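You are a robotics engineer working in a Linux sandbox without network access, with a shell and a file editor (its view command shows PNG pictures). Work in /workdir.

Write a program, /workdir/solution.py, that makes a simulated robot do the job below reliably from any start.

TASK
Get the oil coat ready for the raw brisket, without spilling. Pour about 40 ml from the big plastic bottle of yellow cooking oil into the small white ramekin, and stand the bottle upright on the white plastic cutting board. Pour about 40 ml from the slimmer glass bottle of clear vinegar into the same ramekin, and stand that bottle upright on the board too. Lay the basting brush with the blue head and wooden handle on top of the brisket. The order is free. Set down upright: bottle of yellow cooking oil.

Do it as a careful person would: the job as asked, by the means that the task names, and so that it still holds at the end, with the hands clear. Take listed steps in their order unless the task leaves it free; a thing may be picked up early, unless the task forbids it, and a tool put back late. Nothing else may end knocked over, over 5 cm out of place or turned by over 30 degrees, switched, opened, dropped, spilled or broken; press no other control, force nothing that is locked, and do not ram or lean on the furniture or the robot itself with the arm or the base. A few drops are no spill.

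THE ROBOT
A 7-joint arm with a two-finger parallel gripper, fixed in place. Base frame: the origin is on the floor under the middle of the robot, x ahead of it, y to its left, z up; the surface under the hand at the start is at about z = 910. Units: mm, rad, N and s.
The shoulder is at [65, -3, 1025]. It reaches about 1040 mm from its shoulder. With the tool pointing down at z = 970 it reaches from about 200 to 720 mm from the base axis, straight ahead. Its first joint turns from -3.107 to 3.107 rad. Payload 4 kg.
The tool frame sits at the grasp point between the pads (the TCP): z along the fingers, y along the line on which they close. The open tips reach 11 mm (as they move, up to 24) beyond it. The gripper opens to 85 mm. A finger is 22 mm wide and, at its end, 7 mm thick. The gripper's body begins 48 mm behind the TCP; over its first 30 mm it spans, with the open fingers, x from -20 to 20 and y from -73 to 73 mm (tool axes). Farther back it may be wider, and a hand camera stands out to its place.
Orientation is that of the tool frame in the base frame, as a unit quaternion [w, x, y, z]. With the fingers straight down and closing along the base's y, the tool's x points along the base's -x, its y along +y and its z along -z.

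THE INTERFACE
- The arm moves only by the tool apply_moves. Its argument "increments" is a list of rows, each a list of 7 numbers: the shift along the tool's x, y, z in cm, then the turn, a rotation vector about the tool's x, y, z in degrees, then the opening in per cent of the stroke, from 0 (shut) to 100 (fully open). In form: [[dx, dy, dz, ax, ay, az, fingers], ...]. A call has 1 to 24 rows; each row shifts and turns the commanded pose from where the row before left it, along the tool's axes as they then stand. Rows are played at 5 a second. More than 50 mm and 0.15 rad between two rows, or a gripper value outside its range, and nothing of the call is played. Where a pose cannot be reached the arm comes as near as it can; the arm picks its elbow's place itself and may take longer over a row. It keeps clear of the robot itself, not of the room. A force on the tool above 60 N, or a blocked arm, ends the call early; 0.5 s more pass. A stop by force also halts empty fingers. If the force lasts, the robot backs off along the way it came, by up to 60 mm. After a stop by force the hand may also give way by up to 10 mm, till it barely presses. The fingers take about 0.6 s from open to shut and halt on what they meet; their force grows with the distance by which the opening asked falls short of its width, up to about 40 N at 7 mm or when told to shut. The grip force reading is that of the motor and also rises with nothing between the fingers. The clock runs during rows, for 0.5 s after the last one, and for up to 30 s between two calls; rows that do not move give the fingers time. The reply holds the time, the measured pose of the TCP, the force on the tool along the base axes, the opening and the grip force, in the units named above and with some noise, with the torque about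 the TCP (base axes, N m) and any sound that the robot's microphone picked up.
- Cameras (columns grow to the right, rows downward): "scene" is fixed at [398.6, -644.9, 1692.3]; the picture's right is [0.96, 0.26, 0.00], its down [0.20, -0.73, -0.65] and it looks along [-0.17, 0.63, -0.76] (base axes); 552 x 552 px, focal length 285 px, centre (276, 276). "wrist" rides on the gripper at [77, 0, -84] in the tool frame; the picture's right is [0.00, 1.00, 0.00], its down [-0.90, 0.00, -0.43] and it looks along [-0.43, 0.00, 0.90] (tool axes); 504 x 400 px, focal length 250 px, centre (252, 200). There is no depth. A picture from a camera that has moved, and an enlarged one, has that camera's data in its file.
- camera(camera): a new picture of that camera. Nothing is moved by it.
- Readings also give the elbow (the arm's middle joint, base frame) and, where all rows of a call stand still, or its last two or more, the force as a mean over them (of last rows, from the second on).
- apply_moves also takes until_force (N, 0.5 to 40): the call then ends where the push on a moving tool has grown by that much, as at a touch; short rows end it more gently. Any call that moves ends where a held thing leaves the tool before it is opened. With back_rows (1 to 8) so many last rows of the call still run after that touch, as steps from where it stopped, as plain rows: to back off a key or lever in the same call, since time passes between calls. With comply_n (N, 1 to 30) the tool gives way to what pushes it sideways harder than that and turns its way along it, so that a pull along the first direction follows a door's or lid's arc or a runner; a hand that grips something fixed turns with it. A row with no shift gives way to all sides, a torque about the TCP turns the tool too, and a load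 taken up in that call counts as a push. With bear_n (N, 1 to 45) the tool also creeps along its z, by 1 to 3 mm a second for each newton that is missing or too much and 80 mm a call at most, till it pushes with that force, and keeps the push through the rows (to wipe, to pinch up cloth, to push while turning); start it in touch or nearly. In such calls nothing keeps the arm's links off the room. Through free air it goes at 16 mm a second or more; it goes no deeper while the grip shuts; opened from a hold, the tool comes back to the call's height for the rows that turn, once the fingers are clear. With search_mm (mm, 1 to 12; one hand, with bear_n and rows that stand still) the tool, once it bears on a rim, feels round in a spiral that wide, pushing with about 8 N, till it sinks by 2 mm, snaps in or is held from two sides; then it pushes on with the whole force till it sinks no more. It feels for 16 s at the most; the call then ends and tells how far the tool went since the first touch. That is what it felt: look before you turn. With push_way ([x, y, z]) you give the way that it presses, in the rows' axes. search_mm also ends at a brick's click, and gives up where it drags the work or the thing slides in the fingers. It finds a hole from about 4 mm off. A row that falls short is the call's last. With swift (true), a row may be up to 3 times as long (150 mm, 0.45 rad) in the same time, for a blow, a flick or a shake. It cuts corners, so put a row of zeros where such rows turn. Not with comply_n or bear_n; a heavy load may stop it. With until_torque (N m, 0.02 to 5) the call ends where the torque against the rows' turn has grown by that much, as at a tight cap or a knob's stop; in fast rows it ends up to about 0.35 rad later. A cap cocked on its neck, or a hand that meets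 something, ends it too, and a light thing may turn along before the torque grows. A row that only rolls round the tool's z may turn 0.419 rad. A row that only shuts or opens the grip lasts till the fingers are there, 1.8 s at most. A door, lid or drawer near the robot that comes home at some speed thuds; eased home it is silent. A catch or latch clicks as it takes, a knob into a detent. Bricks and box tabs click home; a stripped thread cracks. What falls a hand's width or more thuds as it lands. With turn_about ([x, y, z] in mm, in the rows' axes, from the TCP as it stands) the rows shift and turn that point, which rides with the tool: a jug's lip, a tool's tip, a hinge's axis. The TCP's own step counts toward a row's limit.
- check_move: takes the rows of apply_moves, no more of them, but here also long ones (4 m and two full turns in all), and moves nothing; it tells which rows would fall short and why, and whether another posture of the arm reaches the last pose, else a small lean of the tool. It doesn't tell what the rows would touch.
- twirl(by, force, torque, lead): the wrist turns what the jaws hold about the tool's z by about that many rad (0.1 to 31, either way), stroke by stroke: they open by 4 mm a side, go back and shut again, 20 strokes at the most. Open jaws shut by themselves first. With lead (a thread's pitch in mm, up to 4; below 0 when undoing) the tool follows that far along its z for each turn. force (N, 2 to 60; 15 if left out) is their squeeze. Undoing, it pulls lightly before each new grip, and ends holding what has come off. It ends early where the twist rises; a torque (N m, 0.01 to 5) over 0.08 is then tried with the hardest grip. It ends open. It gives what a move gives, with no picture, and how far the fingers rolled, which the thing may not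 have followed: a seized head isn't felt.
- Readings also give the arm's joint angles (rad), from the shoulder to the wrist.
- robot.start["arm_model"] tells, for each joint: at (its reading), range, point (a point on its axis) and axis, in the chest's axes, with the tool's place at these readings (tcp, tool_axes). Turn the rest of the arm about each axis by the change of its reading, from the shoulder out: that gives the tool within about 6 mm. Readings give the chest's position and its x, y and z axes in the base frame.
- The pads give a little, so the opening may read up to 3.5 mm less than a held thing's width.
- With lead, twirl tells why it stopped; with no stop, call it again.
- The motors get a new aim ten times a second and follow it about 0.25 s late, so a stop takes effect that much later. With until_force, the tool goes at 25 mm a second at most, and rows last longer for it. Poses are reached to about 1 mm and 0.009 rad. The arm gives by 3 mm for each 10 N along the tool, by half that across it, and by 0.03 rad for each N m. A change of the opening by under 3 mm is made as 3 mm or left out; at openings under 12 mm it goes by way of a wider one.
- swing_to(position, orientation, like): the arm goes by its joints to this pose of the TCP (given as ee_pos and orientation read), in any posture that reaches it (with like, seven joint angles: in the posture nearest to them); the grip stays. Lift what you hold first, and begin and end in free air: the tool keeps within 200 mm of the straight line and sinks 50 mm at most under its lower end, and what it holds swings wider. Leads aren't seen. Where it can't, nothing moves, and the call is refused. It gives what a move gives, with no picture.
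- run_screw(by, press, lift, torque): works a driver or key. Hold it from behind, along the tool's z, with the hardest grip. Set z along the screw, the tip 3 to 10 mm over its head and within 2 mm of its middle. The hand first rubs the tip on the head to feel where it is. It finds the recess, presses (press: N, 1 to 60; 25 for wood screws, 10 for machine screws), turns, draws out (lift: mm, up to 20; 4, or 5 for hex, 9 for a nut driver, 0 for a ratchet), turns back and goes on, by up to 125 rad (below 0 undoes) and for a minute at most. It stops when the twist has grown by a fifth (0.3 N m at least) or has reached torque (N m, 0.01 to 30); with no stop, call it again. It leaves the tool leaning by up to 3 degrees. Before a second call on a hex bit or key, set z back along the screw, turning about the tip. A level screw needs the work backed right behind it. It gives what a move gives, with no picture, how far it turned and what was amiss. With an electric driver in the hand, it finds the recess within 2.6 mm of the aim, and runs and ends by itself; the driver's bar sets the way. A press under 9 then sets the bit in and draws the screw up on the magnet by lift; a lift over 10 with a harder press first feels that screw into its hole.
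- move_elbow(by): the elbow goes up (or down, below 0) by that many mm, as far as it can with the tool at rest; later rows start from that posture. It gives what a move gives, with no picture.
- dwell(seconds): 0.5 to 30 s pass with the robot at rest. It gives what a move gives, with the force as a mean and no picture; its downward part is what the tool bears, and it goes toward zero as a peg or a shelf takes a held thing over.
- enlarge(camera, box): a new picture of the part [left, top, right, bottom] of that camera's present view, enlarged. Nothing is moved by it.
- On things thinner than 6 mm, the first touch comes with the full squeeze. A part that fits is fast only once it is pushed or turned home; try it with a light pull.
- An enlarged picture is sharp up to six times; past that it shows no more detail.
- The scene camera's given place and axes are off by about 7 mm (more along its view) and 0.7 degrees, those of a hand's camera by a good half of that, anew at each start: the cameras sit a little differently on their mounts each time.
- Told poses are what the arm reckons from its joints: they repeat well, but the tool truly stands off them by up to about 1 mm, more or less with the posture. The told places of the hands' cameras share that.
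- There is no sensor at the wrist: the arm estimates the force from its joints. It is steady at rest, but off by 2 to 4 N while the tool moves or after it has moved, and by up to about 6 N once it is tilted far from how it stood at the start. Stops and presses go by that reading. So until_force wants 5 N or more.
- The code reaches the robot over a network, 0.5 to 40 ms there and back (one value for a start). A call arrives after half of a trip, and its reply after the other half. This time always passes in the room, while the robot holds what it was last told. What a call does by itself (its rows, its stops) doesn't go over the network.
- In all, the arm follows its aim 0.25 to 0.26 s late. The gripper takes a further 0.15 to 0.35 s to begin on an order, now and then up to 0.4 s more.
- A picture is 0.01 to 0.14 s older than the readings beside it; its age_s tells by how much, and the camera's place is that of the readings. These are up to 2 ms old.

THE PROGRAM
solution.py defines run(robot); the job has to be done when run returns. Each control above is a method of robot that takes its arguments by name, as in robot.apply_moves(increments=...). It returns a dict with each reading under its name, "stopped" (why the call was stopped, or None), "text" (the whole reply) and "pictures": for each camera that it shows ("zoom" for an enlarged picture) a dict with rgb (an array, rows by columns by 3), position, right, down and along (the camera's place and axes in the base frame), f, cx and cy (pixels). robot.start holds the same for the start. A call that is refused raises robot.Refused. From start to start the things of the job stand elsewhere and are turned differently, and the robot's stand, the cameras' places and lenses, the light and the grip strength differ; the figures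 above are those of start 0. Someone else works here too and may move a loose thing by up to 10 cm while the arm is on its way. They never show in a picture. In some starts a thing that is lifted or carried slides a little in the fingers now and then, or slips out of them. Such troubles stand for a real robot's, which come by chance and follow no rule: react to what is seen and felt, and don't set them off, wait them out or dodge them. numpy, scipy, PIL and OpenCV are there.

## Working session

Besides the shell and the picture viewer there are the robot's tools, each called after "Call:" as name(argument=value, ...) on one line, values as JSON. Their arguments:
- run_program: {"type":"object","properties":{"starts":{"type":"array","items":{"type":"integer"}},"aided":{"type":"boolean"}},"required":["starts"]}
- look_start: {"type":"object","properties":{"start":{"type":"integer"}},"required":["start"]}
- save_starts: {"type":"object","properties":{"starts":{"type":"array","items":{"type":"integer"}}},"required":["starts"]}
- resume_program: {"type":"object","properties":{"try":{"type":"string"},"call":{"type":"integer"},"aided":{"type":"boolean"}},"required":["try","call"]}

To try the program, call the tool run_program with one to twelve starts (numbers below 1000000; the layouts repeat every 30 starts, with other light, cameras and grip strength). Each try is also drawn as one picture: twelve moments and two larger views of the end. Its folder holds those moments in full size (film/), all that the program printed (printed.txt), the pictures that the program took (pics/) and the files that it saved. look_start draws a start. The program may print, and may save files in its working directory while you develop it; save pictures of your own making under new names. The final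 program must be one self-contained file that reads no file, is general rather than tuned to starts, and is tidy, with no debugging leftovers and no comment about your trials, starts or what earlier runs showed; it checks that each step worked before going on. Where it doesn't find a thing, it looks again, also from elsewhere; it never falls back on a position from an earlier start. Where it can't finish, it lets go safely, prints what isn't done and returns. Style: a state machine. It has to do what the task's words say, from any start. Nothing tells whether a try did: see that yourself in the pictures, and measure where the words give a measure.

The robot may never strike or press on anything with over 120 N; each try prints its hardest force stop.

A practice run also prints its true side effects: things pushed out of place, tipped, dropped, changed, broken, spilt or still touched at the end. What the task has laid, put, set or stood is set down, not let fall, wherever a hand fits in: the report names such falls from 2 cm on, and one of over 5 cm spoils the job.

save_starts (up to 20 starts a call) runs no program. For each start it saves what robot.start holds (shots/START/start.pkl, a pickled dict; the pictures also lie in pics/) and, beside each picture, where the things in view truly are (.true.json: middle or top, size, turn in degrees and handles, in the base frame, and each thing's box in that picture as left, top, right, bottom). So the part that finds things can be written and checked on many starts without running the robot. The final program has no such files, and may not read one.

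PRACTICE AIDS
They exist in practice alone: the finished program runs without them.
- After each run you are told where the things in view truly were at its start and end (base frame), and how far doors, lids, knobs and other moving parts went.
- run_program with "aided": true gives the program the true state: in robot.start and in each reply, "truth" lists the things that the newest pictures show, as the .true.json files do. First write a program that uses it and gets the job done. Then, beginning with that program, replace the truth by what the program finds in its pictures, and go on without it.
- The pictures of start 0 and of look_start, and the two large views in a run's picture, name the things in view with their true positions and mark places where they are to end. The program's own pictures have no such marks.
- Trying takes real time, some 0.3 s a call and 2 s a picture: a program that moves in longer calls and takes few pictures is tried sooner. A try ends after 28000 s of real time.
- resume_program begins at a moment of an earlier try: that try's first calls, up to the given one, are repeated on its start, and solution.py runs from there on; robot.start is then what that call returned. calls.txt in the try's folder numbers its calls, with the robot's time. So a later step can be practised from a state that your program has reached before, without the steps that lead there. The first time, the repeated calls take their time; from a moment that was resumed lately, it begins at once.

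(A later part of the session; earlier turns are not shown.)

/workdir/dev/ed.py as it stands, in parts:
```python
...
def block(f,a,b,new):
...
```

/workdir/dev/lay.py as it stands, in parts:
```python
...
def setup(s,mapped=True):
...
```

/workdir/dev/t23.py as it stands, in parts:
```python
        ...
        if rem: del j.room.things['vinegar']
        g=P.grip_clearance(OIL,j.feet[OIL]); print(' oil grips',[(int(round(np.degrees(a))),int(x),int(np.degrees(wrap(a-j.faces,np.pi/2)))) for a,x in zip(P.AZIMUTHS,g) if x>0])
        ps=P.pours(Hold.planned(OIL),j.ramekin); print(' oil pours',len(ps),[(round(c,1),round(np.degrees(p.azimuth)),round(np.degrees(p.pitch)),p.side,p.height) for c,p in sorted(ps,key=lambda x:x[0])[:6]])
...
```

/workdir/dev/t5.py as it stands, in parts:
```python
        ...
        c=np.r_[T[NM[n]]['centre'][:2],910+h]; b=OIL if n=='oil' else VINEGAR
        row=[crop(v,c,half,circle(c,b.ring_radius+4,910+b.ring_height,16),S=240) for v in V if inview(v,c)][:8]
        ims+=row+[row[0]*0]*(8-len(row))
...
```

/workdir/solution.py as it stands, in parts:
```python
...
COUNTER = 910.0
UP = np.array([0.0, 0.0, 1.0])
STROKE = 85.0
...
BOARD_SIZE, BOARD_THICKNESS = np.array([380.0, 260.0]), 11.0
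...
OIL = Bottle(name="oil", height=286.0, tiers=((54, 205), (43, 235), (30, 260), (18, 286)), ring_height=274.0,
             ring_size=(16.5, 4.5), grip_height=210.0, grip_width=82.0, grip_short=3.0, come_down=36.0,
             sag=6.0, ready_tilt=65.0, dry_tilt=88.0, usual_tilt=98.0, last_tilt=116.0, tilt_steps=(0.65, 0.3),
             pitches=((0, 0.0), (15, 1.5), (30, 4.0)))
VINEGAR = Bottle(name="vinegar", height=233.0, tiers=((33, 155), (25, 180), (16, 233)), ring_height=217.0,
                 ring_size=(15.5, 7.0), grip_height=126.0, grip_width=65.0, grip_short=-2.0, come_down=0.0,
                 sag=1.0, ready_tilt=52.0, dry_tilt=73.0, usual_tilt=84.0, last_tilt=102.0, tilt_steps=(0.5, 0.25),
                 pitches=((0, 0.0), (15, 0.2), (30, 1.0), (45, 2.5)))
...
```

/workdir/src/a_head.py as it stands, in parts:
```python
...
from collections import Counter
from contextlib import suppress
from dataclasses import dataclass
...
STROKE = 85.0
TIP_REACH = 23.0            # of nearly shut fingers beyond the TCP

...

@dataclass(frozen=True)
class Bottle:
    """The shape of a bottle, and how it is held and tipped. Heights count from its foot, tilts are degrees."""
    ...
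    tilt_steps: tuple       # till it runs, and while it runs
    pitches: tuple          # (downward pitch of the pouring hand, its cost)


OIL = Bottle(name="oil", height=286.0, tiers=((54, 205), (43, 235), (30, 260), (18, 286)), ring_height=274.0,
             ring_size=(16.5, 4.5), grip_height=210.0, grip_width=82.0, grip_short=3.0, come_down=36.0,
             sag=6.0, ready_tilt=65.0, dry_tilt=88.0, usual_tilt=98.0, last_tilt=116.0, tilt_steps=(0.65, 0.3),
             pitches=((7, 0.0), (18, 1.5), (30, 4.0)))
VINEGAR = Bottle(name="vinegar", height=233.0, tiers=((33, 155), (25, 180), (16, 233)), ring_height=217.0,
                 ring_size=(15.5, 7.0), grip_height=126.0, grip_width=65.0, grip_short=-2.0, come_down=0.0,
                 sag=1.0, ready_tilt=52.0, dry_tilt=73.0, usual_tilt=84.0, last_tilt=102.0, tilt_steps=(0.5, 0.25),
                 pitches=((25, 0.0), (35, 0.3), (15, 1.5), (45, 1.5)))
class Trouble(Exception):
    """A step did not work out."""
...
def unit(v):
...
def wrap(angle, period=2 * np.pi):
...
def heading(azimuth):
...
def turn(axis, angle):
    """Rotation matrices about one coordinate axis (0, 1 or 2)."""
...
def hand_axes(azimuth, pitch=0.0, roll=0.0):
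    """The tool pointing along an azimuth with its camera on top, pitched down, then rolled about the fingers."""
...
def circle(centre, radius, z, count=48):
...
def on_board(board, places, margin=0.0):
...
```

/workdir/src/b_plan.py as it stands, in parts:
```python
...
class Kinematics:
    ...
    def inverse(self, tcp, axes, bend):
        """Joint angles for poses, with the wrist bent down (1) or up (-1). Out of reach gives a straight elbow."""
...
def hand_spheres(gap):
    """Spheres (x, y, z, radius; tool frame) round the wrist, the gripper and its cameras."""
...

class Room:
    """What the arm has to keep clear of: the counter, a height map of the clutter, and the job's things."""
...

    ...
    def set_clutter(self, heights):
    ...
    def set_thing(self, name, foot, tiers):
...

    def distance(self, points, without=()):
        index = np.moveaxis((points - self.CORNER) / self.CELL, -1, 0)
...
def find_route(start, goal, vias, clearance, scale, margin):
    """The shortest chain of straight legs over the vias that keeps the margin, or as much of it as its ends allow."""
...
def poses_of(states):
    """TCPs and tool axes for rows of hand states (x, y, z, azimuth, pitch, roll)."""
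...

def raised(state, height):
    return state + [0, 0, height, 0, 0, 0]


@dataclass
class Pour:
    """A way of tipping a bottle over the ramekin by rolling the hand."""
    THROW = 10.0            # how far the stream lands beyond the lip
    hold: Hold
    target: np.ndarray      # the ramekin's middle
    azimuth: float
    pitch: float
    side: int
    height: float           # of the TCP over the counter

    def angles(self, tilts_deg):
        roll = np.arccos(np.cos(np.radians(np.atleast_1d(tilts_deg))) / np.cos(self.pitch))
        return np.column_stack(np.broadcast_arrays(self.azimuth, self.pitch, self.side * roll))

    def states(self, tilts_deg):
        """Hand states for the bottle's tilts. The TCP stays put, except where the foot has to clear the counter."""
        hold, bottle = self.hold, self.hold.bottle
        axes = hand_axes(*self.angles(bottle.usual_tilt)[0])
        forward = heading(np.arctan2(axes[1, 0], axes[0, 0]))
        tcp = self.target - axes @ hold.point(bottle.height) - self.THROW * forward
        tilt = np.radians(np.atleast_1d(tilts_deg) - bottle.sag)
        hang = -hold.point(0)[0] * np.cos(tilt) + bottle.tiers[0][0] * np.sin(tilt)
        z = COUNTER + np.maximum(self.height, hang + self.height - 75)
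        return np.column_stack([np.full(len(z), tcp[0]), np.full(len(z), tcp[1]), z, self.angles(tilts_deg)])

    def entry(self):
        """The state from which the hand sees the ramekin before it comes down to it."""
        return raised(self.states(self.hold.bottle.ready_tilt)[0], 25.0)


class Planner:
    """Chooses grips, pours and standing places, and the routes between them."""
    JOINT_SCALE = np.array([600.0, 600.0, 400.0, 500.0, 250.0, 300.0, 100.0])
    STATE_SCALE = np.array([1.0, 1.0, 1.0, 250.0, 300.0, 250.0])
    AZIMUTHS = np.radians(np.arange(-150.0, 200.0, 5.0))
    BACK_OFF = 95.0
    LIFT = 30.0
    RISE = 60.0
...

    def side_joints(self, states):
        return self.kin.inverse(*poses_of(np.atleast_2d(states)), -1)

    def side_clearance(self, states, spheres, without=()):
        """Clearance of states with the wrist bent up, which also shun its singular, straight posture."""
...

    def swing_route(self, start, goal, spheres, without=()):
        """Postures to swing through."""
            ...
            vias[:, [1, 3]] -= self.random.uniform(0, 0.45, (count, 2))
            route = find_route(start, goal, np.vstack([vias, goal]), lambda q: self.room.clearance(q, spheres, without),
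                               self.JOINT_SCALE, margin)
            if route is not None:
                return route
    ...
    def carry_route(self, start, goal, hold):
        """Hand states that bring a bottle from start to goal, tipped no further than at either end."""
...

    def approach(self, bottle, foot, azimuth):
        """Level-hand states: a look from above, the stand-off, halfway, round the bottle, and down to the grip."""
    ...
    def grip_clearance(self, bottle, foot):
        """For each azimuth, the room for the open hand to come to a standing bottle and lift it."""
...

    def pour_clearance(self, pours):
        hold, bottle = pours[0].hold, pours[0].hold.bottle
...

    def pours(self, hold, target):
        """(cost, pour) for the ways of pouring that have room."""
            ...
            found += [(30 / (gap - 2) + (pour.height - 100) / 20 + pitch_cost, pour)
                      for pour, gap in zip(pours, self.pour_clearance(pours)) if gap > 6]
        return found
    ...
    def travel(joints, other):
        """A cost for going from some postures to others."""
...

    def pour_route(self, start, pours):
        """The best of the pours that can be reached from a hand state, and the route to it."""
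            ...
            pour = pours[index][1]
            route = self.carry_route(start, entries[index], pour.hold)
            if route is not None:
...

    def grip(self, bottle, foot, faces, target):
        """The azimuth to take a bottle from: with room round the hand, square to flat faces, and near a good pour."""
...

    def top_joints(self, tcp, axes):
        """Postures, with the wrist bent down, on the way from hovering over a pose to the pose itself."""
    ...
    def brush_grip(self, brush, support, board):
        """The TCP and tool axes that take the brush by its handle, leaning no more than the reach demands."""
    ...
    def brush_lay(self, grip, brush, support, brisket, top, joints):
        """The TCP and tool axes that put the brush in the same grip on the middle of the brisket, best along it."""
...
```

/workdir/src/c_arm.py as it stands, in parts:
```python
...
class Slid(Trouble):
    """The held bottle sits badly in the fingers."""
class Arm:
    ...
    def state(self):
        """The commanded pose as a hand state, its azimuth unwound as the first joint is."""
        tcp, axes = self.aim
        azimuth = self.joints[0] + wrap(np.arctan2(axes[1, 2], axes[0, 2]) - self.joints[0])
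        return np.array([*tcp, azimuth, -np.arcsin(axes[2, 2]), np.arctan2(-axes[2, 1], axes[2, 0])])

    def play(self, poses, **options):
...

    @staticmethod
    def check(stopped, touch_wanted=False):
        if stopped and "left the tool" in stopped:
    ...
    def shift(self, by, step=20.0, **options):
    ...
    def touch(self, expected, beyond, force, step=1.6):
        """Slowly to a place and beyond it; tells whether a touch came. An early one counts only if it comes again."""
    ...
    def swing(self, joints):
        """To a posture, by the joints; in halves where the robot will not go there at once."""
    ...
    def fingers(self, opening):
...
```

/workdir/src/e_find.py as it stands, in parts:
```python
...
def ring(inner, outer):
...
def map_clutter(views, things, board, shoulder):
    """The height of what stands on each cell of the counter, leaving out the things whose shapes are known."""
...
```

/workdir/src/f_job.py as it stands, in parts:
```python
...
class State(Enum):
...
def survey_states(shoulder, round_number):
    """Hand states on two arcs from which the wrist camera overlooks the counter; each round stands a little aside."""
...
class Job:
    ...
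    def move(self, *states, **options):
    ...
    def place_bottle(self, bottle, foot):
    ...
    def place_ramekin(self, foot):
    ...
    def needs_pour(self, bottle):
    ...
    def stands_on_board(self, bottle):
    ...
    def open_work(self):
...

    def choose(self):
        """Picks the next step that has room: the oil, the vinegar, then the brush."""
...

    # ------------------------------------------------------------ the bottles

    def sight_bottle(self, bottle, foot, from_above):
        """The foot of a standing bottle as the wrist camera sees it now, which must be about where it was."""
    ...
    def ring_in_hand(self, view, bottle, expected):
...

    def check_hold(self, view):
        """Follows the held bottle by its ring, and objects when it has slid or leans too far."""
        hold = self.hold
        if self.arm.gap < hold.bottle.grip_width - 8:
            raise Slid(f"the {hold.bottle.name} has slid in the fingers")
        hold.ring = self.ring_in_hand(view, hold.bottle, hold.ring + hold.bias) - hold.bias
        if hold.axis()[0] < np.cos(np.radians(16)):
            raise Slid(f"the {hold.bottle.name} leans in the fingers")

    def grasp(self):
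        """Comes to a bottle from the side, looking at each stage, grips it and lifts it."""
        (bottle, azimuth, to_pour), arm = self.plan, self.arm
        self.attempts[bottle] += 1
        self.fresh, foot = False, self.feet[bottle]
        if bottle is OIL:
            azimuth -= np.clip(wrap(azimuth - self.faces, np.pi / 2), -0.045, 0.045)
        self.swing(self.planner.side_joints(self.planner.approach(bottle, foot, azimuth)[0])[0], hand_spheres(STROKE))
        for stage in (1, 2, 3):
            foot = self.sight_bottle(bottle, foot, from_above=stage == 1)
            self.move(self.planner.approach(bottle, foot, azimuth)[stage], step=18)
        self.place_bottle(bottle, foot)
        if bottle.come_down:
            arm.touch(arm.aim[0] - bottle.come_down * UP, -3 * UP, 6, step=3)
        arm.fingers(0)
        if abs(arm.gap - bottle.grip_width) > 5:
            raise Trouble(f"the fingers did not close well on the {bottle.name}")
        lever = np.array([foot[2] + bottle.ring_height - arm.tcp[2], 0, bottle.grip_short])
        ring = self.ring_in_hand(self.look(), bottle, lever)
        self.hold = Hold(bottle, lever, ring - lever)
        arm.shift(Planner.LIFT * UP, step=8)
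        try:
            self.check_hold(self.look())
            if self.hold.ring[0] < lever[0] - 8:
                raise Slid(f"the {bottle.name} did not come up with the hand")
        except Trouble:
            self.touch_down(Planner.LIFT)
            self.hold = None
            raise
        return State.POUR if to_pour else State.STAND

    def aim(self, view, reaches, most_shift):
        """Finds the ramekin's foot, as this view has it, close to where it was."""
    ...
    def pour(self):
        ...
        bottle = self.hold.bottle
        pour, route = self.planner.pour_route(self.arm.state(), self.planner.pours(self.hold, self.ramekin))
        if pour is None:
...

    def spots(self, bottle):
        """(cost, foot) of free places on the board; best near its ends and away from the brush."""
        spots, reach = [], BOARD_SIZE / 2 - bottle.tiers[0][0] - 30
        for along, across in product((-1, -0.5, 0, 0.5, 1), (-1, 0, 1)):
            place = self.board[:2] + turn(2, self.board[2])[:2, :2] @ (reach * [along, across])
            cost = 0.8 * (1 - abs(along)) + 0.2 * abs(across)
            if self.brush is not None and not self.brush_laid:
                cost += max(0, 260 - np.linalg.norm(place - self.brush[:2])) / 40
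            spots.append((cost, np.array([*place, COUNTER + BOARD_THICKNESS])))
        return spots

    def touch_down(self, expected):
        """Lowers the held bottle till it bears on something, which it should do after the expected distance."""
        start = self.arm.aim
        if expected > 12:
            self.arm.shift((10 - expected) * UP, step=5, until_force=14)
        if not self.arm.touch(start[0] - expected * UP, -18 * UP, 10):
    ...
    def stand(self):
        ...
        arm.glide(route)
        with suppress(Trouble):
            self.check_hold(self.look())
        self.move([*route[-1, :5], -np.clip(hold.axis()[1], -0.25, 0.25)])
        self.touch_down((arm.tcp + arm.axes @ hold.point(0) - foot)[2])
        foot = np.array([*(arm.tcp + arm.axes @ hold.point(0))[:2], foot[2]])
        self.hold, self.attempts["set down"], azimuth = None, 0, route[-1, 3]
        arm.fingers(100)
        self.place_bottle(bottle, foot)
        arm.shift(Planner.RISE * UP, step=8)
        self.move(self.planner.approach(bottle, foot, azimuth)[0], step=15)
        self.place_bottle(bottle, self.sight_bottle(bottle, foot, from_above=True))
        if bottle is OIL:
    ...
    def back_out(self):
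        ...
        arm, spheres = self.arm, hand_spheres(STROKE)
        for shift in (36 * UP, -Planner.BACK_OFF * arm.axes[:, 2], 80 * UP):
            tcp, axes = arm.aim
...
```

```bash
cd /workdir; python3 - <<'P'
import sys; sys.path.insert(0,'dev'); from ed import *
sub(A,'''    pitches: tuple          # (downward pitch of the pouring hand, its cost)
''','''    pitches: tuple          # (downward pitch of the pouring hand, its cost)

    def spheres(self):
        """Spheres (height, y, z, radius) that fill it."""
        radius = self.tiers[0][0]
        spheres = [(8, y, z, 8) for y, z, _ in circle((0, 0), radius - 8, 0, 10)]
        for height in np.arange(radius, self.height, 30.0):
            spheres.append((height, 0, 0, next(r for r, top in self.tiers if top - r / 2 > height or top == self.height)))
        return np.array(spheres, float)
''')
block(B,'@dataclass\nclass Hold:','class Room:','''def raised(state, height):
    return state + [0, 0, height, 0, 0, 0]


def advanced(state, distance):
    return state + [*(distance * heading(state[3])), 0, 0, 0]


class SideHold:
    """A bottle held from the side by a level hand. Where it leans in the fingers, it does so about their lower edges."""
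    PITCH, OPEN_GAP = 0.0, STROKE
    PIVOT = 22.0

    def __init__(self, bottle):
        self.bottle, self.width, self.come_down = bottle, bottle.grip_width, bottle.come_down
        self.ring = np.array([bottle.ring_height - bottle.grip_height, 0.0, bottle.grip_short])     # in the tool frame
        self.bias = np.zeros(3)     # how far off the camera saw the ring while the bottle still stood

    def axis(self):
        return unit([self.ring[0] + self.PIVOT, self.ring[1], 0.0])

    def point(self, height):
        return self.ring + (height - self.bottle.ring_height) * self.axis()

    def spheres(self):
        """Spheres round the hand and the bottle, wherever it may sag."""
        spheres = self.bottle.spheres() + [self.point(0)[0], 0, 0, 0]
        sag = np.outer(np.minimum(spheres[:, 0], 0), [0, np.radians(self.bottle.sag), 0, 0])
        return np.vstack([hand_spheres(self.width), spheres + sag, spheres - sag])

    def approach(self, foot, azimuth):
        """Hand states: a look from above, the stand-off, halfway, round the bottle, and down to the grip."""
        bottle = self.bottle
        grip = advanced(np.array([*(foot + bottle.grip_height * UP), azimuth, 0.0, 0.0]), -bottle.grip_short)
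        over = raised(grip, self.come_down)
        look = raised(advanced(grip, -BACK_OFF), bottle.height + 40 - bottle.grip_height)
        return np.array([look, advanced(over, -BACK_OFF), advanced(over, -BACK_OFF / 2), over, grip])


class NeckHold:
    """A bottle that hangs by its neck from the hand, which points down. It can be moved so, but not poured from."""
    PITCH, OPEN_GAP = np.pi / 2, 70.0
    OVER_RING = 9.0

    def __init__(self, bottle):
        self.bottle, self.width, self.come_down = bottle, 2 * bottle.ring_size[0], 0.0

    def point(self, height):
        return np.array([0.0, 0.0, self.bottle.ring_height + self.OVER_RING - height])

    def spheres(self):
        height, y, z, radius = self.bottle.spheres().T
        return np.vstack([hand_spheres(self.OPEN_GAP), np.column_stack([y, z, self.point(0)[2] - height, radius])])

    def approach(self, foot, azimuth):
        """Hand states: a look from aside, over the mouth, and round the neck."""
        grip = np.array([*(foot + self.point(0)[2] * UP), azimuth, self.PITCH, 0.0])
        return np.array([raised(advanced(grip, 70.0), 70.0), raised(grip, 45.0), grip])


''')
sub(B,'''def raised(state, height):
    return state + [0, 0, height, 0, 0, 0]


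@dataclass
class Pour''','''@dataclass
class Pour''')
sub(B,'    hold: Hold\n','    hold: SideHold\n')
sub(B,'    BACK_OFF = 95.0\n','')
sub(A,'TIP_REACH = 23.0 ','BACK_OFF = 95.0             # of the TCP from a bottle before it closes in\nTIP_REACH = 23.0 ')
block(B,'    def side_joints(','    def swing_route(','''    def joints(self, states):
        """Postures for hand states: the wrist is bent down for a hand that points down, and else up."""
        states = np.atleast_2d(states)
        return self.kin.inverse(*poses_of(states), np.where(states[:, 4] > 1.2, 1, -1))

    def clearance(self, states, spheres, without=()):
        """Clearance of hand states, which also shun the wrist's singular, straight posture."""
        q = self.joints(states.reshape(-1, 6))
        gap = np.minimum(self.room.clearance(q, spheres, without), 400 * (np.abs(q[:, 5]) - 0.1))
        return gap.reshape(states.shape[:-1])

''')
block(B,'    def approach(self, bottle, foot, azimuth):','    def pour_clearance','''    def grip_clearance(self, hold, foot):
        """For each azimuth, the room for the open hand to come to a standing bottle and lift it."""
        states = np.array([hold.approach(foot, azimuth) for azimuth in self.AZIMUTHS])
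        states = np.concatenate([states, (states[:, :1] + states[:, 1:2]) / 2, raised(states[:, -1:], self.RISE)], 1)
        return self.clearance(states, hand_spheres(hold.OPEN_GAP), [hold.bottle.name]).min(1)

''')
sub(B,'def pours(self, hold, target):','def pours(self, hold, target, least_gap=6.0):')
sub(B,'if gap > 6]','if gap > least_gap]')
block(B,'    def grip(self, bottle','    def top_joints(','''    def grip(self, hold, foot, faces, least_gap, onward):
        """The azimuth to take a bottle from, or None: with room round the hand, square to flat faces, and a way on.

        onward is the ramekin's foot for a side hold, and the spots to stand the bottle on for a neck hold.
        """
        gaps = self.grip_clearance(hold, foot)
        lifted = np.array([raised(hold.approach(foot, azimuth)[-1], self.LIFT) for azimuth in self.AZIMUTHS])
        costs = np.where(gaps > least_gap, 40 / np.maximum(gaps, 1), np.inf)
        if faces is not None:
            askew = np.abs(wrap(self.AZIMUTHS - faces, np.pi / 2))
            costs += np.where(askew < 0.2, (askew / 0.12) ** 2, np.inf)
        if isinstance(hold, NeckHold):
            costs += 0.3 * np.abs(self.joints(lifted)[:, 6])
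        else:
            onward = self.pours(hold, onward, least_gap)
            if not onward:
                return None
            entries = self.joints(np.array([pour.entry() for _, pour in onward]))
            costs += (self.travel(self.joints(lifted)[:, None], entries) + [cost for cost, _ in onward]).min(1)
        for index in np.argsort(costs)[:5]:
            if costs[index] < np.inf:
                start = lifted[index]
                way = self.stand_route(start, hold, onward) if isinstance(hold, NeckHold) else self.pour_route(start, onward)
                if way[1] is not None:
                    return self.AZIMUTHS[index]
        return None

    def stand_route(self, start, hold, spots):
        """The best of the (cost, foot) spots at which a level hand has room round the bottle, and the route to over it."""
        options, bottle = [], hold.bottle
        for cost, foot in spots:
            gaps = self.grip_clearance(SideHold(bottle), foot)
            tcp = foot + (np.linalg.norm(hold.point(0)) + self.LIFT) * UP
            goals = np.array([[*tcp, azimuth, hold.PITCH, 0] for azimuth in self.AZIMUTHS])
            costs = cost + 60 / np.maximum(gaps, 1) + self.travel(self.joints(goals), self.joints(start))
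            fits = (gaps > 10) & (self.grip_clearance(hold, foot) > 10)
            fits &= self.clearance(goals, hold.spheres(), [bottle.name]) > 10
            options += [(costs[index], foot, goals[index]) for index in np.flatnonzero(fits)]
        for _, foot, goal in sorted(options, key=lambda option: option[0])[:60:6]:
            route = self.carry_route(start, goal, hold)
            if route is not None:
                return foot, route
        return None, None

''')
s=open(B).read().replace('side_joints','joints').replace('side_clearance','clearance'); open(B,'w').write(s)
sub(C,'''        azimuth = self.joints[0] + wrap(np.arctan2(axes[1, 2], axes[0, 2]) - self.joints[0])
        return np.array([*tcp, azimuth, -np.arcsin(axes[2, 2]), np.arctan2(-axes[2, 1], axes[2, 0])])
''','''        if axes[2, 2] < -0.99:
            ahead, pitch, roll = axes[:, 0], np.pi / 2, 0.0
        else:
            ahead, pitch, roll = axes[:, 2], -np.arcsin(axes[2, 2]), np.arctan2(-axes[2, 1], axes[2, 0])
        return np.array([*tcp, self.joints[0] + wrap(np.arctan2(ahead[1], ahead[0]) - self.joints[0]), pitch, roll])
''')
block(F,'    def choose(self):','    # ------------------------------------------------------------ the bottles','''    def grip(self, hold, least_gap):
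        """The azimuth from which a bottle can be taken in a hold, to pour from it or to move it; or None."""
        bottle = hold.bottle
        if bottle not in self.feet or self.attempts[bottle] >= self.MOST_ATTEMPTS:
            return None
        onward = self.spots(bottle) if isinstance(hold, NeckHold) else self.ramekin
        return self.planner.grip(hold, self.feet[bottle], self.faces if bottle is OIL else None, least_gap, onward)

    def bottle_choices(self):
        """(hold, least gap) in order of preference: pour with ample room, else first make room by moving a bottle."""
        moving = [VINEGAR, OIL]
        bottle = next((bottle for bottle in (OIL, VINEGAR) if self.needs_pour(bottle)), None)
        if bottle is not None:
            yield SideHold(bottle), 16.0
            other = VINEGAR if bottle is OIL else OIL
            with self.room.supposing(other.name, None, None):
                moving = [bottle, other] if self.grip(SideHold(bottle), 16.0) is None else [other, bottle]
        yield from [(NeckHold(each), 10.0) for each in moving if not self.stands_on_board(each)]
        if bottle is not None:
            yield SideHold(bottle), 7.0
            yield from [(NeckHold(each), 10.0) for each in moving]

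    def choose(self):
        """Picks the next step that has room: the oil, the vinegar, then the brush."""
        if self.fresh and not self.open_work() or self.troubles >= self.MOST_TROUBLES:
            return State.FINISH
        if not self.mapped:
            self.room.set_clutter(map_clutter(self.views, self.room.things, self.board, self.kin.shoulder))
            self.mapped = True
        if len(self.feet) == 2 or self.troubles > 1:
            for hold, least_gap in self.bottle_choices():
                azimuth = self.grip(hold, least_gap)
                if azimuth is not None:
                    self.plan = hold, azimuth
                    return State.GRASP
            if not (self.brush_laid or self.brush is None or self.brisket is None
                    or self.attempts["brush"] >= self.MOST_ATTEMPTS):
                return State.PICK_BRUSH
        if not self.fresh:
            return State.SURVEY
        self.attempts["look again"] += 1
        if self.attempts["look again"] > 3:
            return State.FINISH
        raise Trouble("something is not in sight or cannot be got at")

''')
block(F,'    def check_hold(self, view):','    def aim(self','''    def check_hold(self, view):
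        """Follows the held bottle by its ring, and objects when it has slid or leans too far."""
        hold = self.hold
        if self.arm.gap < hold.width - 10:
            raise Slid(f"the {hold.bottle.name} has slid in the fingers")
        if isinstance(hold, SideHold):
            hold.ring = self.ring_in_hand(view, hold.bottle, hold.ring + hold.bias) - hold.bias
            if hold.axis()[0] < np.cos(np.radians(16)):
                raise Slid(f"the {hold.bottle.name} leans in the fingers")

    def grasp(self):
        """Comes to a bottle, looking at each stage, grips it and lifts it."""
        (hold, azimuth), arm = self.plan, self.arm
        bottle, sideways = hold.bottle, isinstance(hold, SideHold)
        self.attempts[bottle] += 1
        self.fresh, foot = False, self.feet[bottle]
        if bottle is OIL:
            azimuth -= np.clip(wrap(azimuth - self.faces, np.pi / 2), -0.045, 0.045)
        self.swing(self.planner.joints(hold.approach(foot, azimuth)[0])[0], hand_spheres(STROKE))
        for stage in range(1, 4 if sideways else 3):
            foot = self.sight_bottle(bottle, foot, from_above=stage == 1 or not sideways)
            arm.opening = 100 * hold.OPEN_GAP / STROKE
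            if self.move(hold.approach(foot, azimuth)[stage], step=18, **{} if sideways else {"until_force": 12}):
                raise Trouble(f"something is in the way at the {bottle.name}")
        self.place_bottle(bottle, foot)
        if hold.come_down:
            arm.touch(arm.aim[0] - hold.come_down * UP, -3 * UP, 6, step=3)
        arm.fingers(0)
        if abs(arm.gap - hold.width) > 6:
            raise Trouble(f"the fingers did not close well on the {bottle.name}")
        if sideways:
            hold.ring[0] = lever = foot[2] + bottle.ring_height - arm.tcp[2]
            hold.bias = self.ring_in_hand(self.look(), bottle, hold.ring) - hold.ring
        self.hold = hold
        arm.shift(Planner.LIFT * UP, step=8)
        try:
            self.check_hold(self.look())
            if sideways and hold.ring[0] < lever - 8:
                raise Slid(f"the {bottle.name} did not come up with the hand")
        except Trouble:
            self.touch_down(Planner.LIFT)
            self.hold = None
            raise
        return State.POUR if sideways else State.STAND

''')
block(F,'    def spots(self, bottle):','    def touch_down','''    def spots(self, bottle):
        """(cost, foot) of places on the board; best near its ends, off the brush, and leaving room at the other bottle."""
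        spots, reach = [], BOARD_SIZE / 2 - bottle.tiers[0][0] - 30
        other = VINEGAR if bottle is OIL else OIL
        for along, across in product((-1, -0.5, 0, 0.5, 1), (-1, 0, 1)):
            foot = np.array([*self.board[:2], COUNTER + BOARD_THICKNESS]) + turn(2, self.board[2])[:, :2] @ (reach * [along, across])
            cost = 0.8 * (1 - abs(along)) + 0.2 * abs(across) + 5 * (np.linalg.norm(foot - self.feet[bottle]) < 40 and self.hold is None)
            if self.brush is not None and not self.brush_laid:
                cost += max(0, 260 - np.linalg.norm(foot[:2] - self.brush[:2])) / 40
            if other in self.feet and self.needs_pour(other):
                with self.room.supposing(bottle.name, foot, bottle.tiers):
                    cost += 60 / max(10, self.planner.grip_clearance(SideHold(other), self.feet[other]).max())
            spots.append((cost, foot))
        return spots

''')
sub(F,'''        with suppress(Trouble):
            self.check_hold(self.look())
        self.move([*route[-1, :5], -np.clip(hold.axis()[1], -0.25, 0.25)])
''','''        if isinstance(hold, SideHold):
            try:
                self.check_hold(self.look())
            except Trouble as trouble:
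                print(f"setting down with care: {trouble}")
                self.in_doubt = True
            self.move([*route[-1, :5], -np.clip(hold.axis()[1], -0.25, 0.25)])
''')
sub(F,'''        arm.fingers(100)
        self.place_bottle(bottle, foot)
        arm.shift(Planner.RISE * UP, step=8)
        self.move(self.planner.approach(bottle, foot, azimuth)[0], step=15)
''','''        arm.fingers(100 * hold.OPEN_GAP / STROKE)
        self.place_bottle(bottle, foot)
        arm.shift(Planner.RISE * UP, step=8)
        arm.opening = 100.0
        self.move(hold.approach(foot, azimuth)[0], step=15)
''')
sub(F,'Planner.BACK_OFF','BACK_OFF')
sub(A,'from contextlib import suppress','from contextlib import contextmanager')
sub(B,'''    def distance(self, points, without=()):''','''    @contextmanager
    def supposing(self, name, foot, tiers):
        """For a while, a thing stands elsewhere, or with no foot is gone."""
        things = self.things
        self.things = {key: value for key, value in things.items() if key != name}
        if foot is not None:
            self.set_thing(name, foot, tiers)
        yield
        self.things = things

    def distance(self, points, without=()):''')
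P
cat > dev/plantest.py <<'P'
exec(open('dev/lay.py').read())
for s in map(int,sys.argv[1:]):
    j,Rk,o=setup(s); t0=time.process_time(); P=j.planner
    if s>=30:
        rng=np.random.default_rng(s)
        for _ in range(200):
            k=rng.integers(3); d=rng.uniform(40,100)*heading(rng.uniform(0,6.28)); nm=('oil','vinegar','ramekin')[k]; f=(j.feet[OIL],j.feet[VINEGAR],j.ramekin)[k]+d; r=(54,33,44)[k]
            if j.room.distance(np.array([f+90*UP]),[nm])[0]>min(r+10,70) and not on_board(j.board,f[:2],-r) and np.hypot(*f[:2]-kin.shoulder[:2])>220 and all(np.hypot(*(f[:2]-t[0][:2]))>r+t[0][2]+10 for n,t in j.room.things.items() if n!=nm): break
        j.place_ramekin(f) if k==2 else j.place_bottle((OIL,VINEGAR)[k],f)
    out=[]; q=kin.inverse(*poses_of(survey_states(kin.shoulder,0)[-1:]),1)[0]
    for k in range(8):
        nxt=j.choose()
        if nxt is State.GRASP:
            hold,az=j.plan; b=hold.bottle; tp=isinstance(hold,SideHold); j.attempts[b]+=1; ap=hold.approach(j.feet[b],az); stt=raised(ap[-1],30)
            r=P.swing_route(q,P.joints(ap[0])[0],hand_spheres(85)); out+=[f'| {b.name[:3] if tp else b.name[:3].upper()} sw{None if r is None else len(r)-1} az{np.degrees(az):.0f} g{P.grip_clearance(hold,j.feet[b])[np.argmin(abs(P.AZIMUTHS-az))]:.0f}']
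            if tp:
                pour,route=P.pour_route(stt,P.pours(hold,j.ramekin)); 
                if pour is None: out+=['NOPOUR']
                else: stt=pour.entry(); j.poured[b]=40; out+=[f'P({np.degrees(pour.azimuth):.0f} p{np.degrees(pour.pitch):.0f} h{pour.height:.0f} g{P.pour_clearance([pour])[0]:.0f} z{route[:,2].max()-910:.0f})']
            j.hold=hold; foot,route=P.stand_route(stt,hold,j.spots(b)); j.hold=None
            if foot is None: out+=['NOSTAND']; break
            j.place_bottle(b,foot); out+=['S%d,%d'%tuple((foot[:2]-o)@Rk)+('' if tp else f' z{route[:,2].max()-910-hold.point(0)[2]:.0f}')]; q=P.joints(hold.approach(foot,route[-1,3])[0])[0]
            if b is OIL: j.faces=route[-1,3]
        elif nxt is State.PICK_BRUSH:
            g=P.brush_grip(j.brush,910.,j.board)
            if g is None: out+=['NOBRUSH']; break
            q1=P.top_joints(*g)[0]; r=P.swing_route(q,q1,hand_spheres(85)); j.brush_held=(g,j.brush,910.); l=P.brush_lay(*j.brush_held,*j.brisket,q1)
            r2=P.swing_route(q1,P.top_joints(*l)[0],j.brush_spheres()) if l else None
            out+=[f'| br{None if r is None else len(r)-1}/{None if r2 is None else len(r2)-1}']; break
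        else: out+=[nxt]; break
    print(s,*out,'OPEN' if len(j.open_work())>1 else '',round(time.process_time()-t0),flush=True)
P
(python3 dev/plantest.py $(seq 0 14) > /tmp/p1.txt 2>&1 & python3 dev/plantest.py $(seq 15 29) > /tmp/p2.txt 2>&1; wait); cat /tmp/p1.txt /tmp/p2.txt | cut -c1-260
```

```text
0 | oil sw1 az75 g34 P(-45 p7 h112 g30 z288) S446,596 | vin sw1 az95 g34 P(120 p35 h100 g28 z168) S333,426 | br2/2  6
1 | oil sw1 az15 g35 P(-110 p7 h112 g31 z337) S400,596 | vin sw1 az-70 g71 P(-90 p25 h100 g28 z165) S333,426 | br2/2  5
2 | br1/2 OPEN 7
3 | oil sw1 az60 g62 P(65 p7 h112 g31 z330) S400,596 | vin sw1 az-30 g49 P(-25 p25 h100 g28 z156) S333,426 | br2/2  5
4 | oil sw1 az110 g23 P(110 p7 h112 g31 z339) S400,596 | vin sw2 az120 g34 P(115 p25 h100 g28 z156) S332,426 | br2/2  4
5 | oil sw1 az60 g49 P(70 p7 h100 g14 z333) S400,596 | vin sw1 az90 g34 P(75 p25 h100 g27 z156) S333,426 | br2/2  10
6 | oil sw1 az60 g49 P(70 p7 h124 g13 z306) S400,596 | vin sw1 az90 g34 P(80 p25 h100 g26 z156) S333,426 | br2/2  6
7 | oil sw1 az60 g40 P(70 p7 h100 g14 z320) S400,596 | vin sw1 az85 g29 P(75 p25 h100 g27 z159) S333,426 | br2/2  9
8 | oil sw1 az70 g37 P(-40 p7 h100 g17 z359) S400,596 | vin sw1 az95 g33 P(130 p35 h100 g28 z219) S333,426 | br2/2  5
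9 | oil sw1 az85 g41 P(70 p7 h112 g31 z309) S446,543 | vin sw1 az95 g34 P(75 p25 h100 g28 z156) S333,426 | br2/2  5
10 | oil sw1 az15 g48 P(-85 p7 h112 g29 z334) S400,596 | vin sw1 az-55 g77 P(-80 p25 h100 g28 z172) S332,426 | br2/2  5
11 | VIN sw1 az-20 g58 S332,363 z42 | VIN sw1 az-105 g52 S332,363 z41 | VIN sw1 az-105 g52 S332,363 z41 | VIN sw1 az-105 g52 S332,363 z41 | VIN sw1 az-105 g52 S332,363 z41 | br2/3 OPEN 18
12 | oil sw1 az60 g56 P(75 p7 h112 g31 z288) S354,596 | vin sw2 az90 g34 P(75 p25 h100 g28 z156) S333,426 | br2/2  4
13 | oil sw1 az60 g51 P(80 p7 h112 g31 z288) S354,596 | vin sw1 az-25 g41 P(-15 p25 h100 g28 z156) S333,426 | br2/2  4
14 | br2/2 OPEN 5
15 | oil sw1 az65 g26 P(45 p7 h124 g10 z349) S400,596 | br1/2 OPEN 14
16 | oil sw1 az70 g37 P(110 p18 h124 g9 z249) S400,596 | vin sw1 az100 g35 P(135 p35 h100 g28 z227) S333,363 | br2/2  8
17 | oil sw1 az15 g43 P(20 p7 h112 g31 z295) S400,596 | vin sw1 az-70 g78 P(-65 p25 h100 g28 z156) S333,426 | br2/2  6
18 | oil sw1 az60 g62 P(70 p7 h112 g31 z309) S446,543 | vin sw1 az-25 g39 P(-20 p25 h100 g28 z156) S333,617 | br2/2  4
19 | br1/3 OPEN 5
20 | oil sw1 az90 g25 P(75 p7 h112 g31 z349) S446,437 | vin sw1 az95 g34 P(80 p25 h100 g28 z156) S333,363 | br2/2  8
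21 | oil sw1 az95 g56 P(110 p7 h112 g24 z296) S400,596 | vin sw1 az-15 g40 P(-45 p25 h100 g28 z156) S333,490 | br1/2  4
22 | br1/2 OPEN 5
23 | oil sw1 az60 g64 P(75 p7 h112 g31 z300) S400,543 | vin sw1 az100 g34 P(75 p25 h100 g28 z156) S333,363 | br2/2  6
24 | oil sw1 az60 g42 P(75 p7 h100 g19 z298) S400,596 | vin sw1 az85 g34 P(80 p25 h100 g28 z156) S333,426 | br2/2  6
25 | oil sw1 az60 g60 P(75 p7 h112 g31 z300) S354,596 | vin sw1 az-25 g41 P(-15 p25 h100 g28 z156) S333,426 | br2/2  6
26 | oil sw1 az15 g49 P(15 p7 h112 g31 z300) S400,596 | vin sw1 az-65 g58 P(-75 p25 h100 g28 z156) S332,426 | br2/2  7
27 | oil sw1 az80 g29 P(70 p7 h112 g31 z261) S446,543 | vin sw1 az-30 g29 P(-25 p25 h100 g28 z156) S400,363 | br2/2  4
28 | br2/2 OPEN 4
29 | oil sw1 az60 g51 P(80 p7 h112 g31 z304) S446,543 | vin sw1 az95 g34 P(80 p25 h100 g28 z156) S333,426 | br2/2  8
```

```bash
cd /workdir; python3 - <<'P'
import sys; sys.path.insert(0,'dev'); from ed import *
block(B,'class NeckHold:','class Room:','''class NeckHold:
    """A bottle that hangs by its ring from a hand that slants down. It can be moved so, but not poured from."""
    PITCH, BEND, OPEN_GAP = np.radians(45.0), 1, 70.0
    RING = np.array([-2.0, 0.0, 11.0])      # in the tool frame

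    def __init__(self, bottle):
        self.bottle, self.width, self.come_down = bottle, 2 * bottle.ring_size[0], 0.0

    def point(self, height):
        return self.RING + (height - self.bottle.ring_height) * hand_axes(0.0, self.PITCH)[2]

    def spheres(self):
        spheres = self.bottle.spheres()
        spheres[:, :3] = self.point(0) + spheres[:, 2::-1] @ hand_axes(0.0, self.PITCH)
        return np.vstack([hand_spheres(self.OPEN_GAP), spheres])

    def approach(self, foot, azimuth):
        """Hand states: a first look, a closer one, and round the neck."""
        grip = np.array([*(foot - hand_axes(azimuth, self.PITCH) @ self.point(0)), azimuth, self.PITCH, 0.0])
        return np.array([raised(advanced(grip, -110.0), 30.0), raised(advanced(grip, -50.0), 10.0), grip])


''')
sub(B,'PITCH, OPEN_GAP = 0.0, STROKE','PITCH, BEND, OPEN_GAP = 0.0, -1, STROKE')
block(B,'    def joints(','    def swing_route(','''    def joints(self, states, hold):
        return self.kin.inverse(*poses_of(np.atleast_2d(states)), hold.BEND)

    def clearance(self, states, hold, spheres):
        """Clearance of hand states at a bottle, which also shun the wrist's singular, straight posture."""
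        q = self.joints(states.reshape(-1, 6), hold)
        gap = np.minimum(self.room.clearance(q, spheres, [hold.bottle.name]), 400 * (np.abs(q[:, 5]) - 0.1))
        return gap.reshape(states.shape[:-1])

''')
sub(B,'''            route = find_route(start, goal, np.vstack([vias, goal]),
                               lambda states: self.clearance(states, spheres, [hold.bottle.name]),
''','''            route = find_route(start, goal, np.vstack([vias, goal]), lambda states: self.clearance(states, hold, spheres),
''')
sub(B,'self.clearance(states, hand_spheres(hold.OPEN_GAP), [hold.bottle.name])','self.clearance(states, hold, hand_spheres(hold.OPEN_GAP))')
sub(B,'self.clearance(states, hold.spheres(), [bottle.name])','self.clearance(states, hold, hold.spheres())')
sub(B,'self.clearance(goals, hold.spheres(), [bottle.name])','self.clearance(goals, hold, hold.spheres())')
block(B,'    @staticmethod\n    def travel','    def pour_route','''    def travel(self, hold, states, others):
        """Costs for going from each of some hand states to each of others."""
        return 0.6 * np.abs(self.joints(states, hold)[:, None] - self.joints(others, hold))[..., [0, 4]].sum(-1)

''')
sub(B,'def pour_route(self, start, pours):','def pour_route(self, start, hold, pours):')
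sub(B,'self.travel(self.joints(entries), self.joints(start))','self.travel(hold, start, entries)[0]')
sub(B,'entries[index], pour.hold)','entries[index], hold)')
sub(B,'''            costs += 0.3 * np.abs(self.joints(lifted)[:, 6])
''','''            costs += 0.3 * np.abs(self.joints(lifted, hold)[:, 4])
''')
sub(B,'''            entries = self.joints(np.array([pour.entry() for _, pour in onward]))
            costs += (self.travel(self.joints(lifted)[:, None], entries) + [cost for cost, _ in onward]).min(1)
        for index in np.argsort(costs)[:5]:
            if costs[index] < np.inf:
                start = lifted[index]
                way = self.stand_route(start, hold, onward) if isinstance(hold, NeckHold) else self.pour_route(start, onward)
                if way[1] is not None:
                    return self.AZIMUTHS[index]
''','''            entries = np.array([pour.entry() for _, pour in onward])
            costs += (self.travel(hold, lifted, entries) + [cost for cost, _ in onward]).min(1)
        route = self.stand_route if isinstance(hold, NeckHold) else self.pour_route
        for index in np.argsort(costs)[:5]:
            if costs[index] < np.inf and route(lifted[index], hold, onward)[1] is not None:
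                return self.AZIMUTHS[index]
''')
sub(B,'''            tcp = foot + (np.linalg.norm(hold.point(0)) + self.LIFT) * UP
            goals = np.array([[*tcp, azimuth, hold.PITCH, 0] for azimuth in self.AZIMUTHS])
            costs = cost + 60 / np.maximum(gaps, 1) + self.travel(self.joints(goals), self.joints(start))
''','''            goals = np.array([hold.approach(foot, azimuth)[-1] for azimuth in self.AZIMUTHS])
            goals[:, 2] = foot[2] + self.LIFT - hand_axes(0.0, hold.PITCH)[2] @ hold.point(0)
            costs = cost + 60 / np.maximum(gaps, 1) + self.travel(hold, start, goals)[0]
''')
sub(C,'''        if axes[2, 2] < -0.99:
            ahead, pitch, roll = axes[:, 0], np.pi / 2, 0.0
        else:
            ahead, pitch, roll = axes[:, 2], -np.arcsin(axes[2, 2]), np.arctan2(-axes[2, 1], axes[2, 0])
        return np.array([*tcp, self.joints[0] + wrap(np.arctan2(ahead[1], ahead[0]) - self.joints[0]), pitch, roll])
''','''        azimuth = self.joints[0] + wrap(np.arctan2(axes[1, 2], axes[0, 2]) - self.joints[0])
        return np.array([*tcp, azimuth, -np.arcsin(axes[2, 2]), np.arctan2(-axes[2, 1], axes[2, 0])])
''')
sub(F,'self.planner.joints(hold.approach(foot, azimuth)[0])[0]','self.planner.joints(hold.approach(foot, azimuth)[0], hold)[0]')
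sub(F,'pour_route(self.arm.state(), self.planner','pour_route(self.arm.state(), self.hold, self.planner')
sub(F,'''            if self.move(hold.approach(foot, azimuth)[stage], step=18, **{} if sideways else {"until_force": 12}):
                raise Trouble(f"something is in the way at the {bottle.name}")
''','''            self.move(hold.approach(foot, azimuth)[stage], step=18)
''')
T='dev/plantest.py'
sub(T,'P.joints(ap[0])','P.joints(ap[0],hold)'); sub(T,'route[-1,3])[0])[0]','route[-1,3])[0],hold)[0]'); sub(T,'pour_route(stt,','pour_route(stt,hold,'); sub(T,'hold.point(0)[2]','b.ring_height')
sub(T,"for s in map(int,sys.argv[1:]):","NeckHold.PITCH=np.radians(float(os.environ.get('NP',np.degrees(NeckHold.PITCH))))\nfor s in map(int,sys.argv[1:]):")
P
(NP=45 python3 dev/plantest.py 2 5 11 14 15 16 19 22 28 > /tmp/p1.txt 2>&1 & NP=32 python3 dev/plantest.py 2 5 11 14 15 16 19 22 28 > /tmp/p2.txt 2>&1; wait); cat /tmp/p1.txt /tmp/p2.txt | cut -c1-260
```

```text
2 | VIN sw1 az70 g47 S400,617 z51 | oil sw1 az-40 g24 P(-95 p7 h112 g31 z251) S445,384 | vin sw1 az-40 g81 P(-70 p25 h100 g28 z167) S400,617 | br1/2  9
5 | VIN sw1 az40 g57 S400,617 z58 | oil sw1 az60 g49 P(70 p7 h100 g14 z278) S354,384 | vin sw1 az130 g44 P(110 p25 h100 g19 z174) S467,617 | br1/2  24
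11 | OIL sw2 az30 g27 S400,596 z50 | VIN sw1 az45 g68 S332,426 z50 | oil sw2 az-15 g27 P(-90 p7 h112 g31 z320) S400,596 | vin sw1 az-50 g48 P(-80 p25 h100 g27 z167) S332,426 | br2/2  8
14 | OIL sw1 az30 g42 S400,596 z53 | oil sw1 az65 g63 P(-35 p7 h112 g31 z338) S446,596 | vin sw1 az-30 g49 P(-30 p25 h100 g28 z156) S333,617 | br2/2  10
15 | VIN sw4 az20 g27 S400,617 z50 | oil sw1 az65 g28 P(-50 p7 h112 g30 z307) S354,384 | vin sw1 az135 g58 P(-45 p25 h100 g28 z167) S467,553 | br2/2  20
16 | VIN sw2 az40 g33 S400,617 z55 | oil sw2 az70 g37 P(-65 p7 h112 g27 z323) S354,384 | vin sw1 az135 g60 P(165 p45 h100 g23 z264) S400,617 | br1/2  15
19 | OIL sw2 az10 g38 S400,596 z52 | oil sw1 az65 g46 P(-35 p7 h112 g31 z335) S446,596 | vin sw1 az80 g37 P(65 p25 h100 g28 z156) S333,426 | br2/3  10
22 | VIN sw2 az45 g46 S400,617 z55 | oil sw1 az70 g37 P(-50 p7 h112 g31 z301) S354,384 | vin sw1 az135 g62 P(135 p35 h100 g26 z306) S467,617 | br1/2  9
28 | OIL sw1 az-65 g25 S354,489 z74 | oil sw1 az-5 g76 P(-75 p7 h112 g31 z319) S400,596 | vin sw1 az-50 g73 P(-35 p25 h100 g28 z156) S332,426 | br2/2  8
2 | VIN sw1 az60 g37 S400,617 z49 | oil sw1 az-40 g24 P(-95 p7 h112 g31 z251) S445,384 | vin sw1 az-40 g81 P(-70 p25 h100 g28 z167) S400,617 | br1/2  7
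5 | VIN sw2 az30 g47 S467,617 z94 | oil sw2 az60 g49 P(70 p7 h100 g14 z272) S354,384 | vin sw2 az0 g36 NOPOUR S467,617 | vin sw1 az20 g36 NOPOUR S467,617 | vin sw1 az15 g40 NOPOUR S467,617 | vin sw1 az10 g38 NOPOUR S467,617 | OIL sw2 az95 g61 S354,437 z49 | OI
11 | OIL sw1 az-60 g23 S400,596 z61 | VIN sw1 az-50 g71 S332,426 z49 | oil sw1 az-45 g77 P(-90 p7 h112 g31 z347) S400,596 | vin sw1 az-50 g48 P(-80 p25 h100 g27 z183) S332,426 | br2/2  10
14 | OIL sw1 az30 g36 S400,596 z51 | oil sw1 az65 g63 P(-35 p7 h112 g31 z338) S446,596 | vin sw1 az-30 g49 P(-30 p25 h100 g28 z156) S333,617 | br2/2  8
15 | VIN sw2 az85 g20 S400,617 z54 | oil sw2 az65 g28 P(-50 p7 h112 g30 z294) S354,384 | vin sw1 az135 g58 P(125 p35 h100 g28 z260) S467,617 | br1/2  9
16 | VIN sw3 az40 g33 S400,617 z54 | oil sw2 az70 g37 P(-65 p7 h112 g27 z323) S354,384 | vin sw1 az135 g60 P(165 p45 h100 g23 z264) S400,617 | br1/2  14
19 | OIL sw2 az10 g47 S446,596 z49 | oil sw1 az10 g45 P(-35 p7 h112 g31 z306) S446,596 | vin sw1 az80 g37 P(65 p25 h100 g28 z156) S333,426 | br2/3  7
22 | VIN sw3 az35 g28 S467,617 z54 | oil sw1 az70 g37 P(-50 p7 h112 g31 z301) S354,437 | vin sw2 az-5 g24 P(-40 p25 h100 g28 z362) S467,617 | br1/2  17
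28 | OIL sw1 az-60 g43 S400,596 z72 | oil sw1 az10 g110 P(-80 p7 h112 g24 z317) S400,596 | vin sw1 az-50 g73 P(-35 p25 h100 g28 z156) S332,426 | br2/2  17
```

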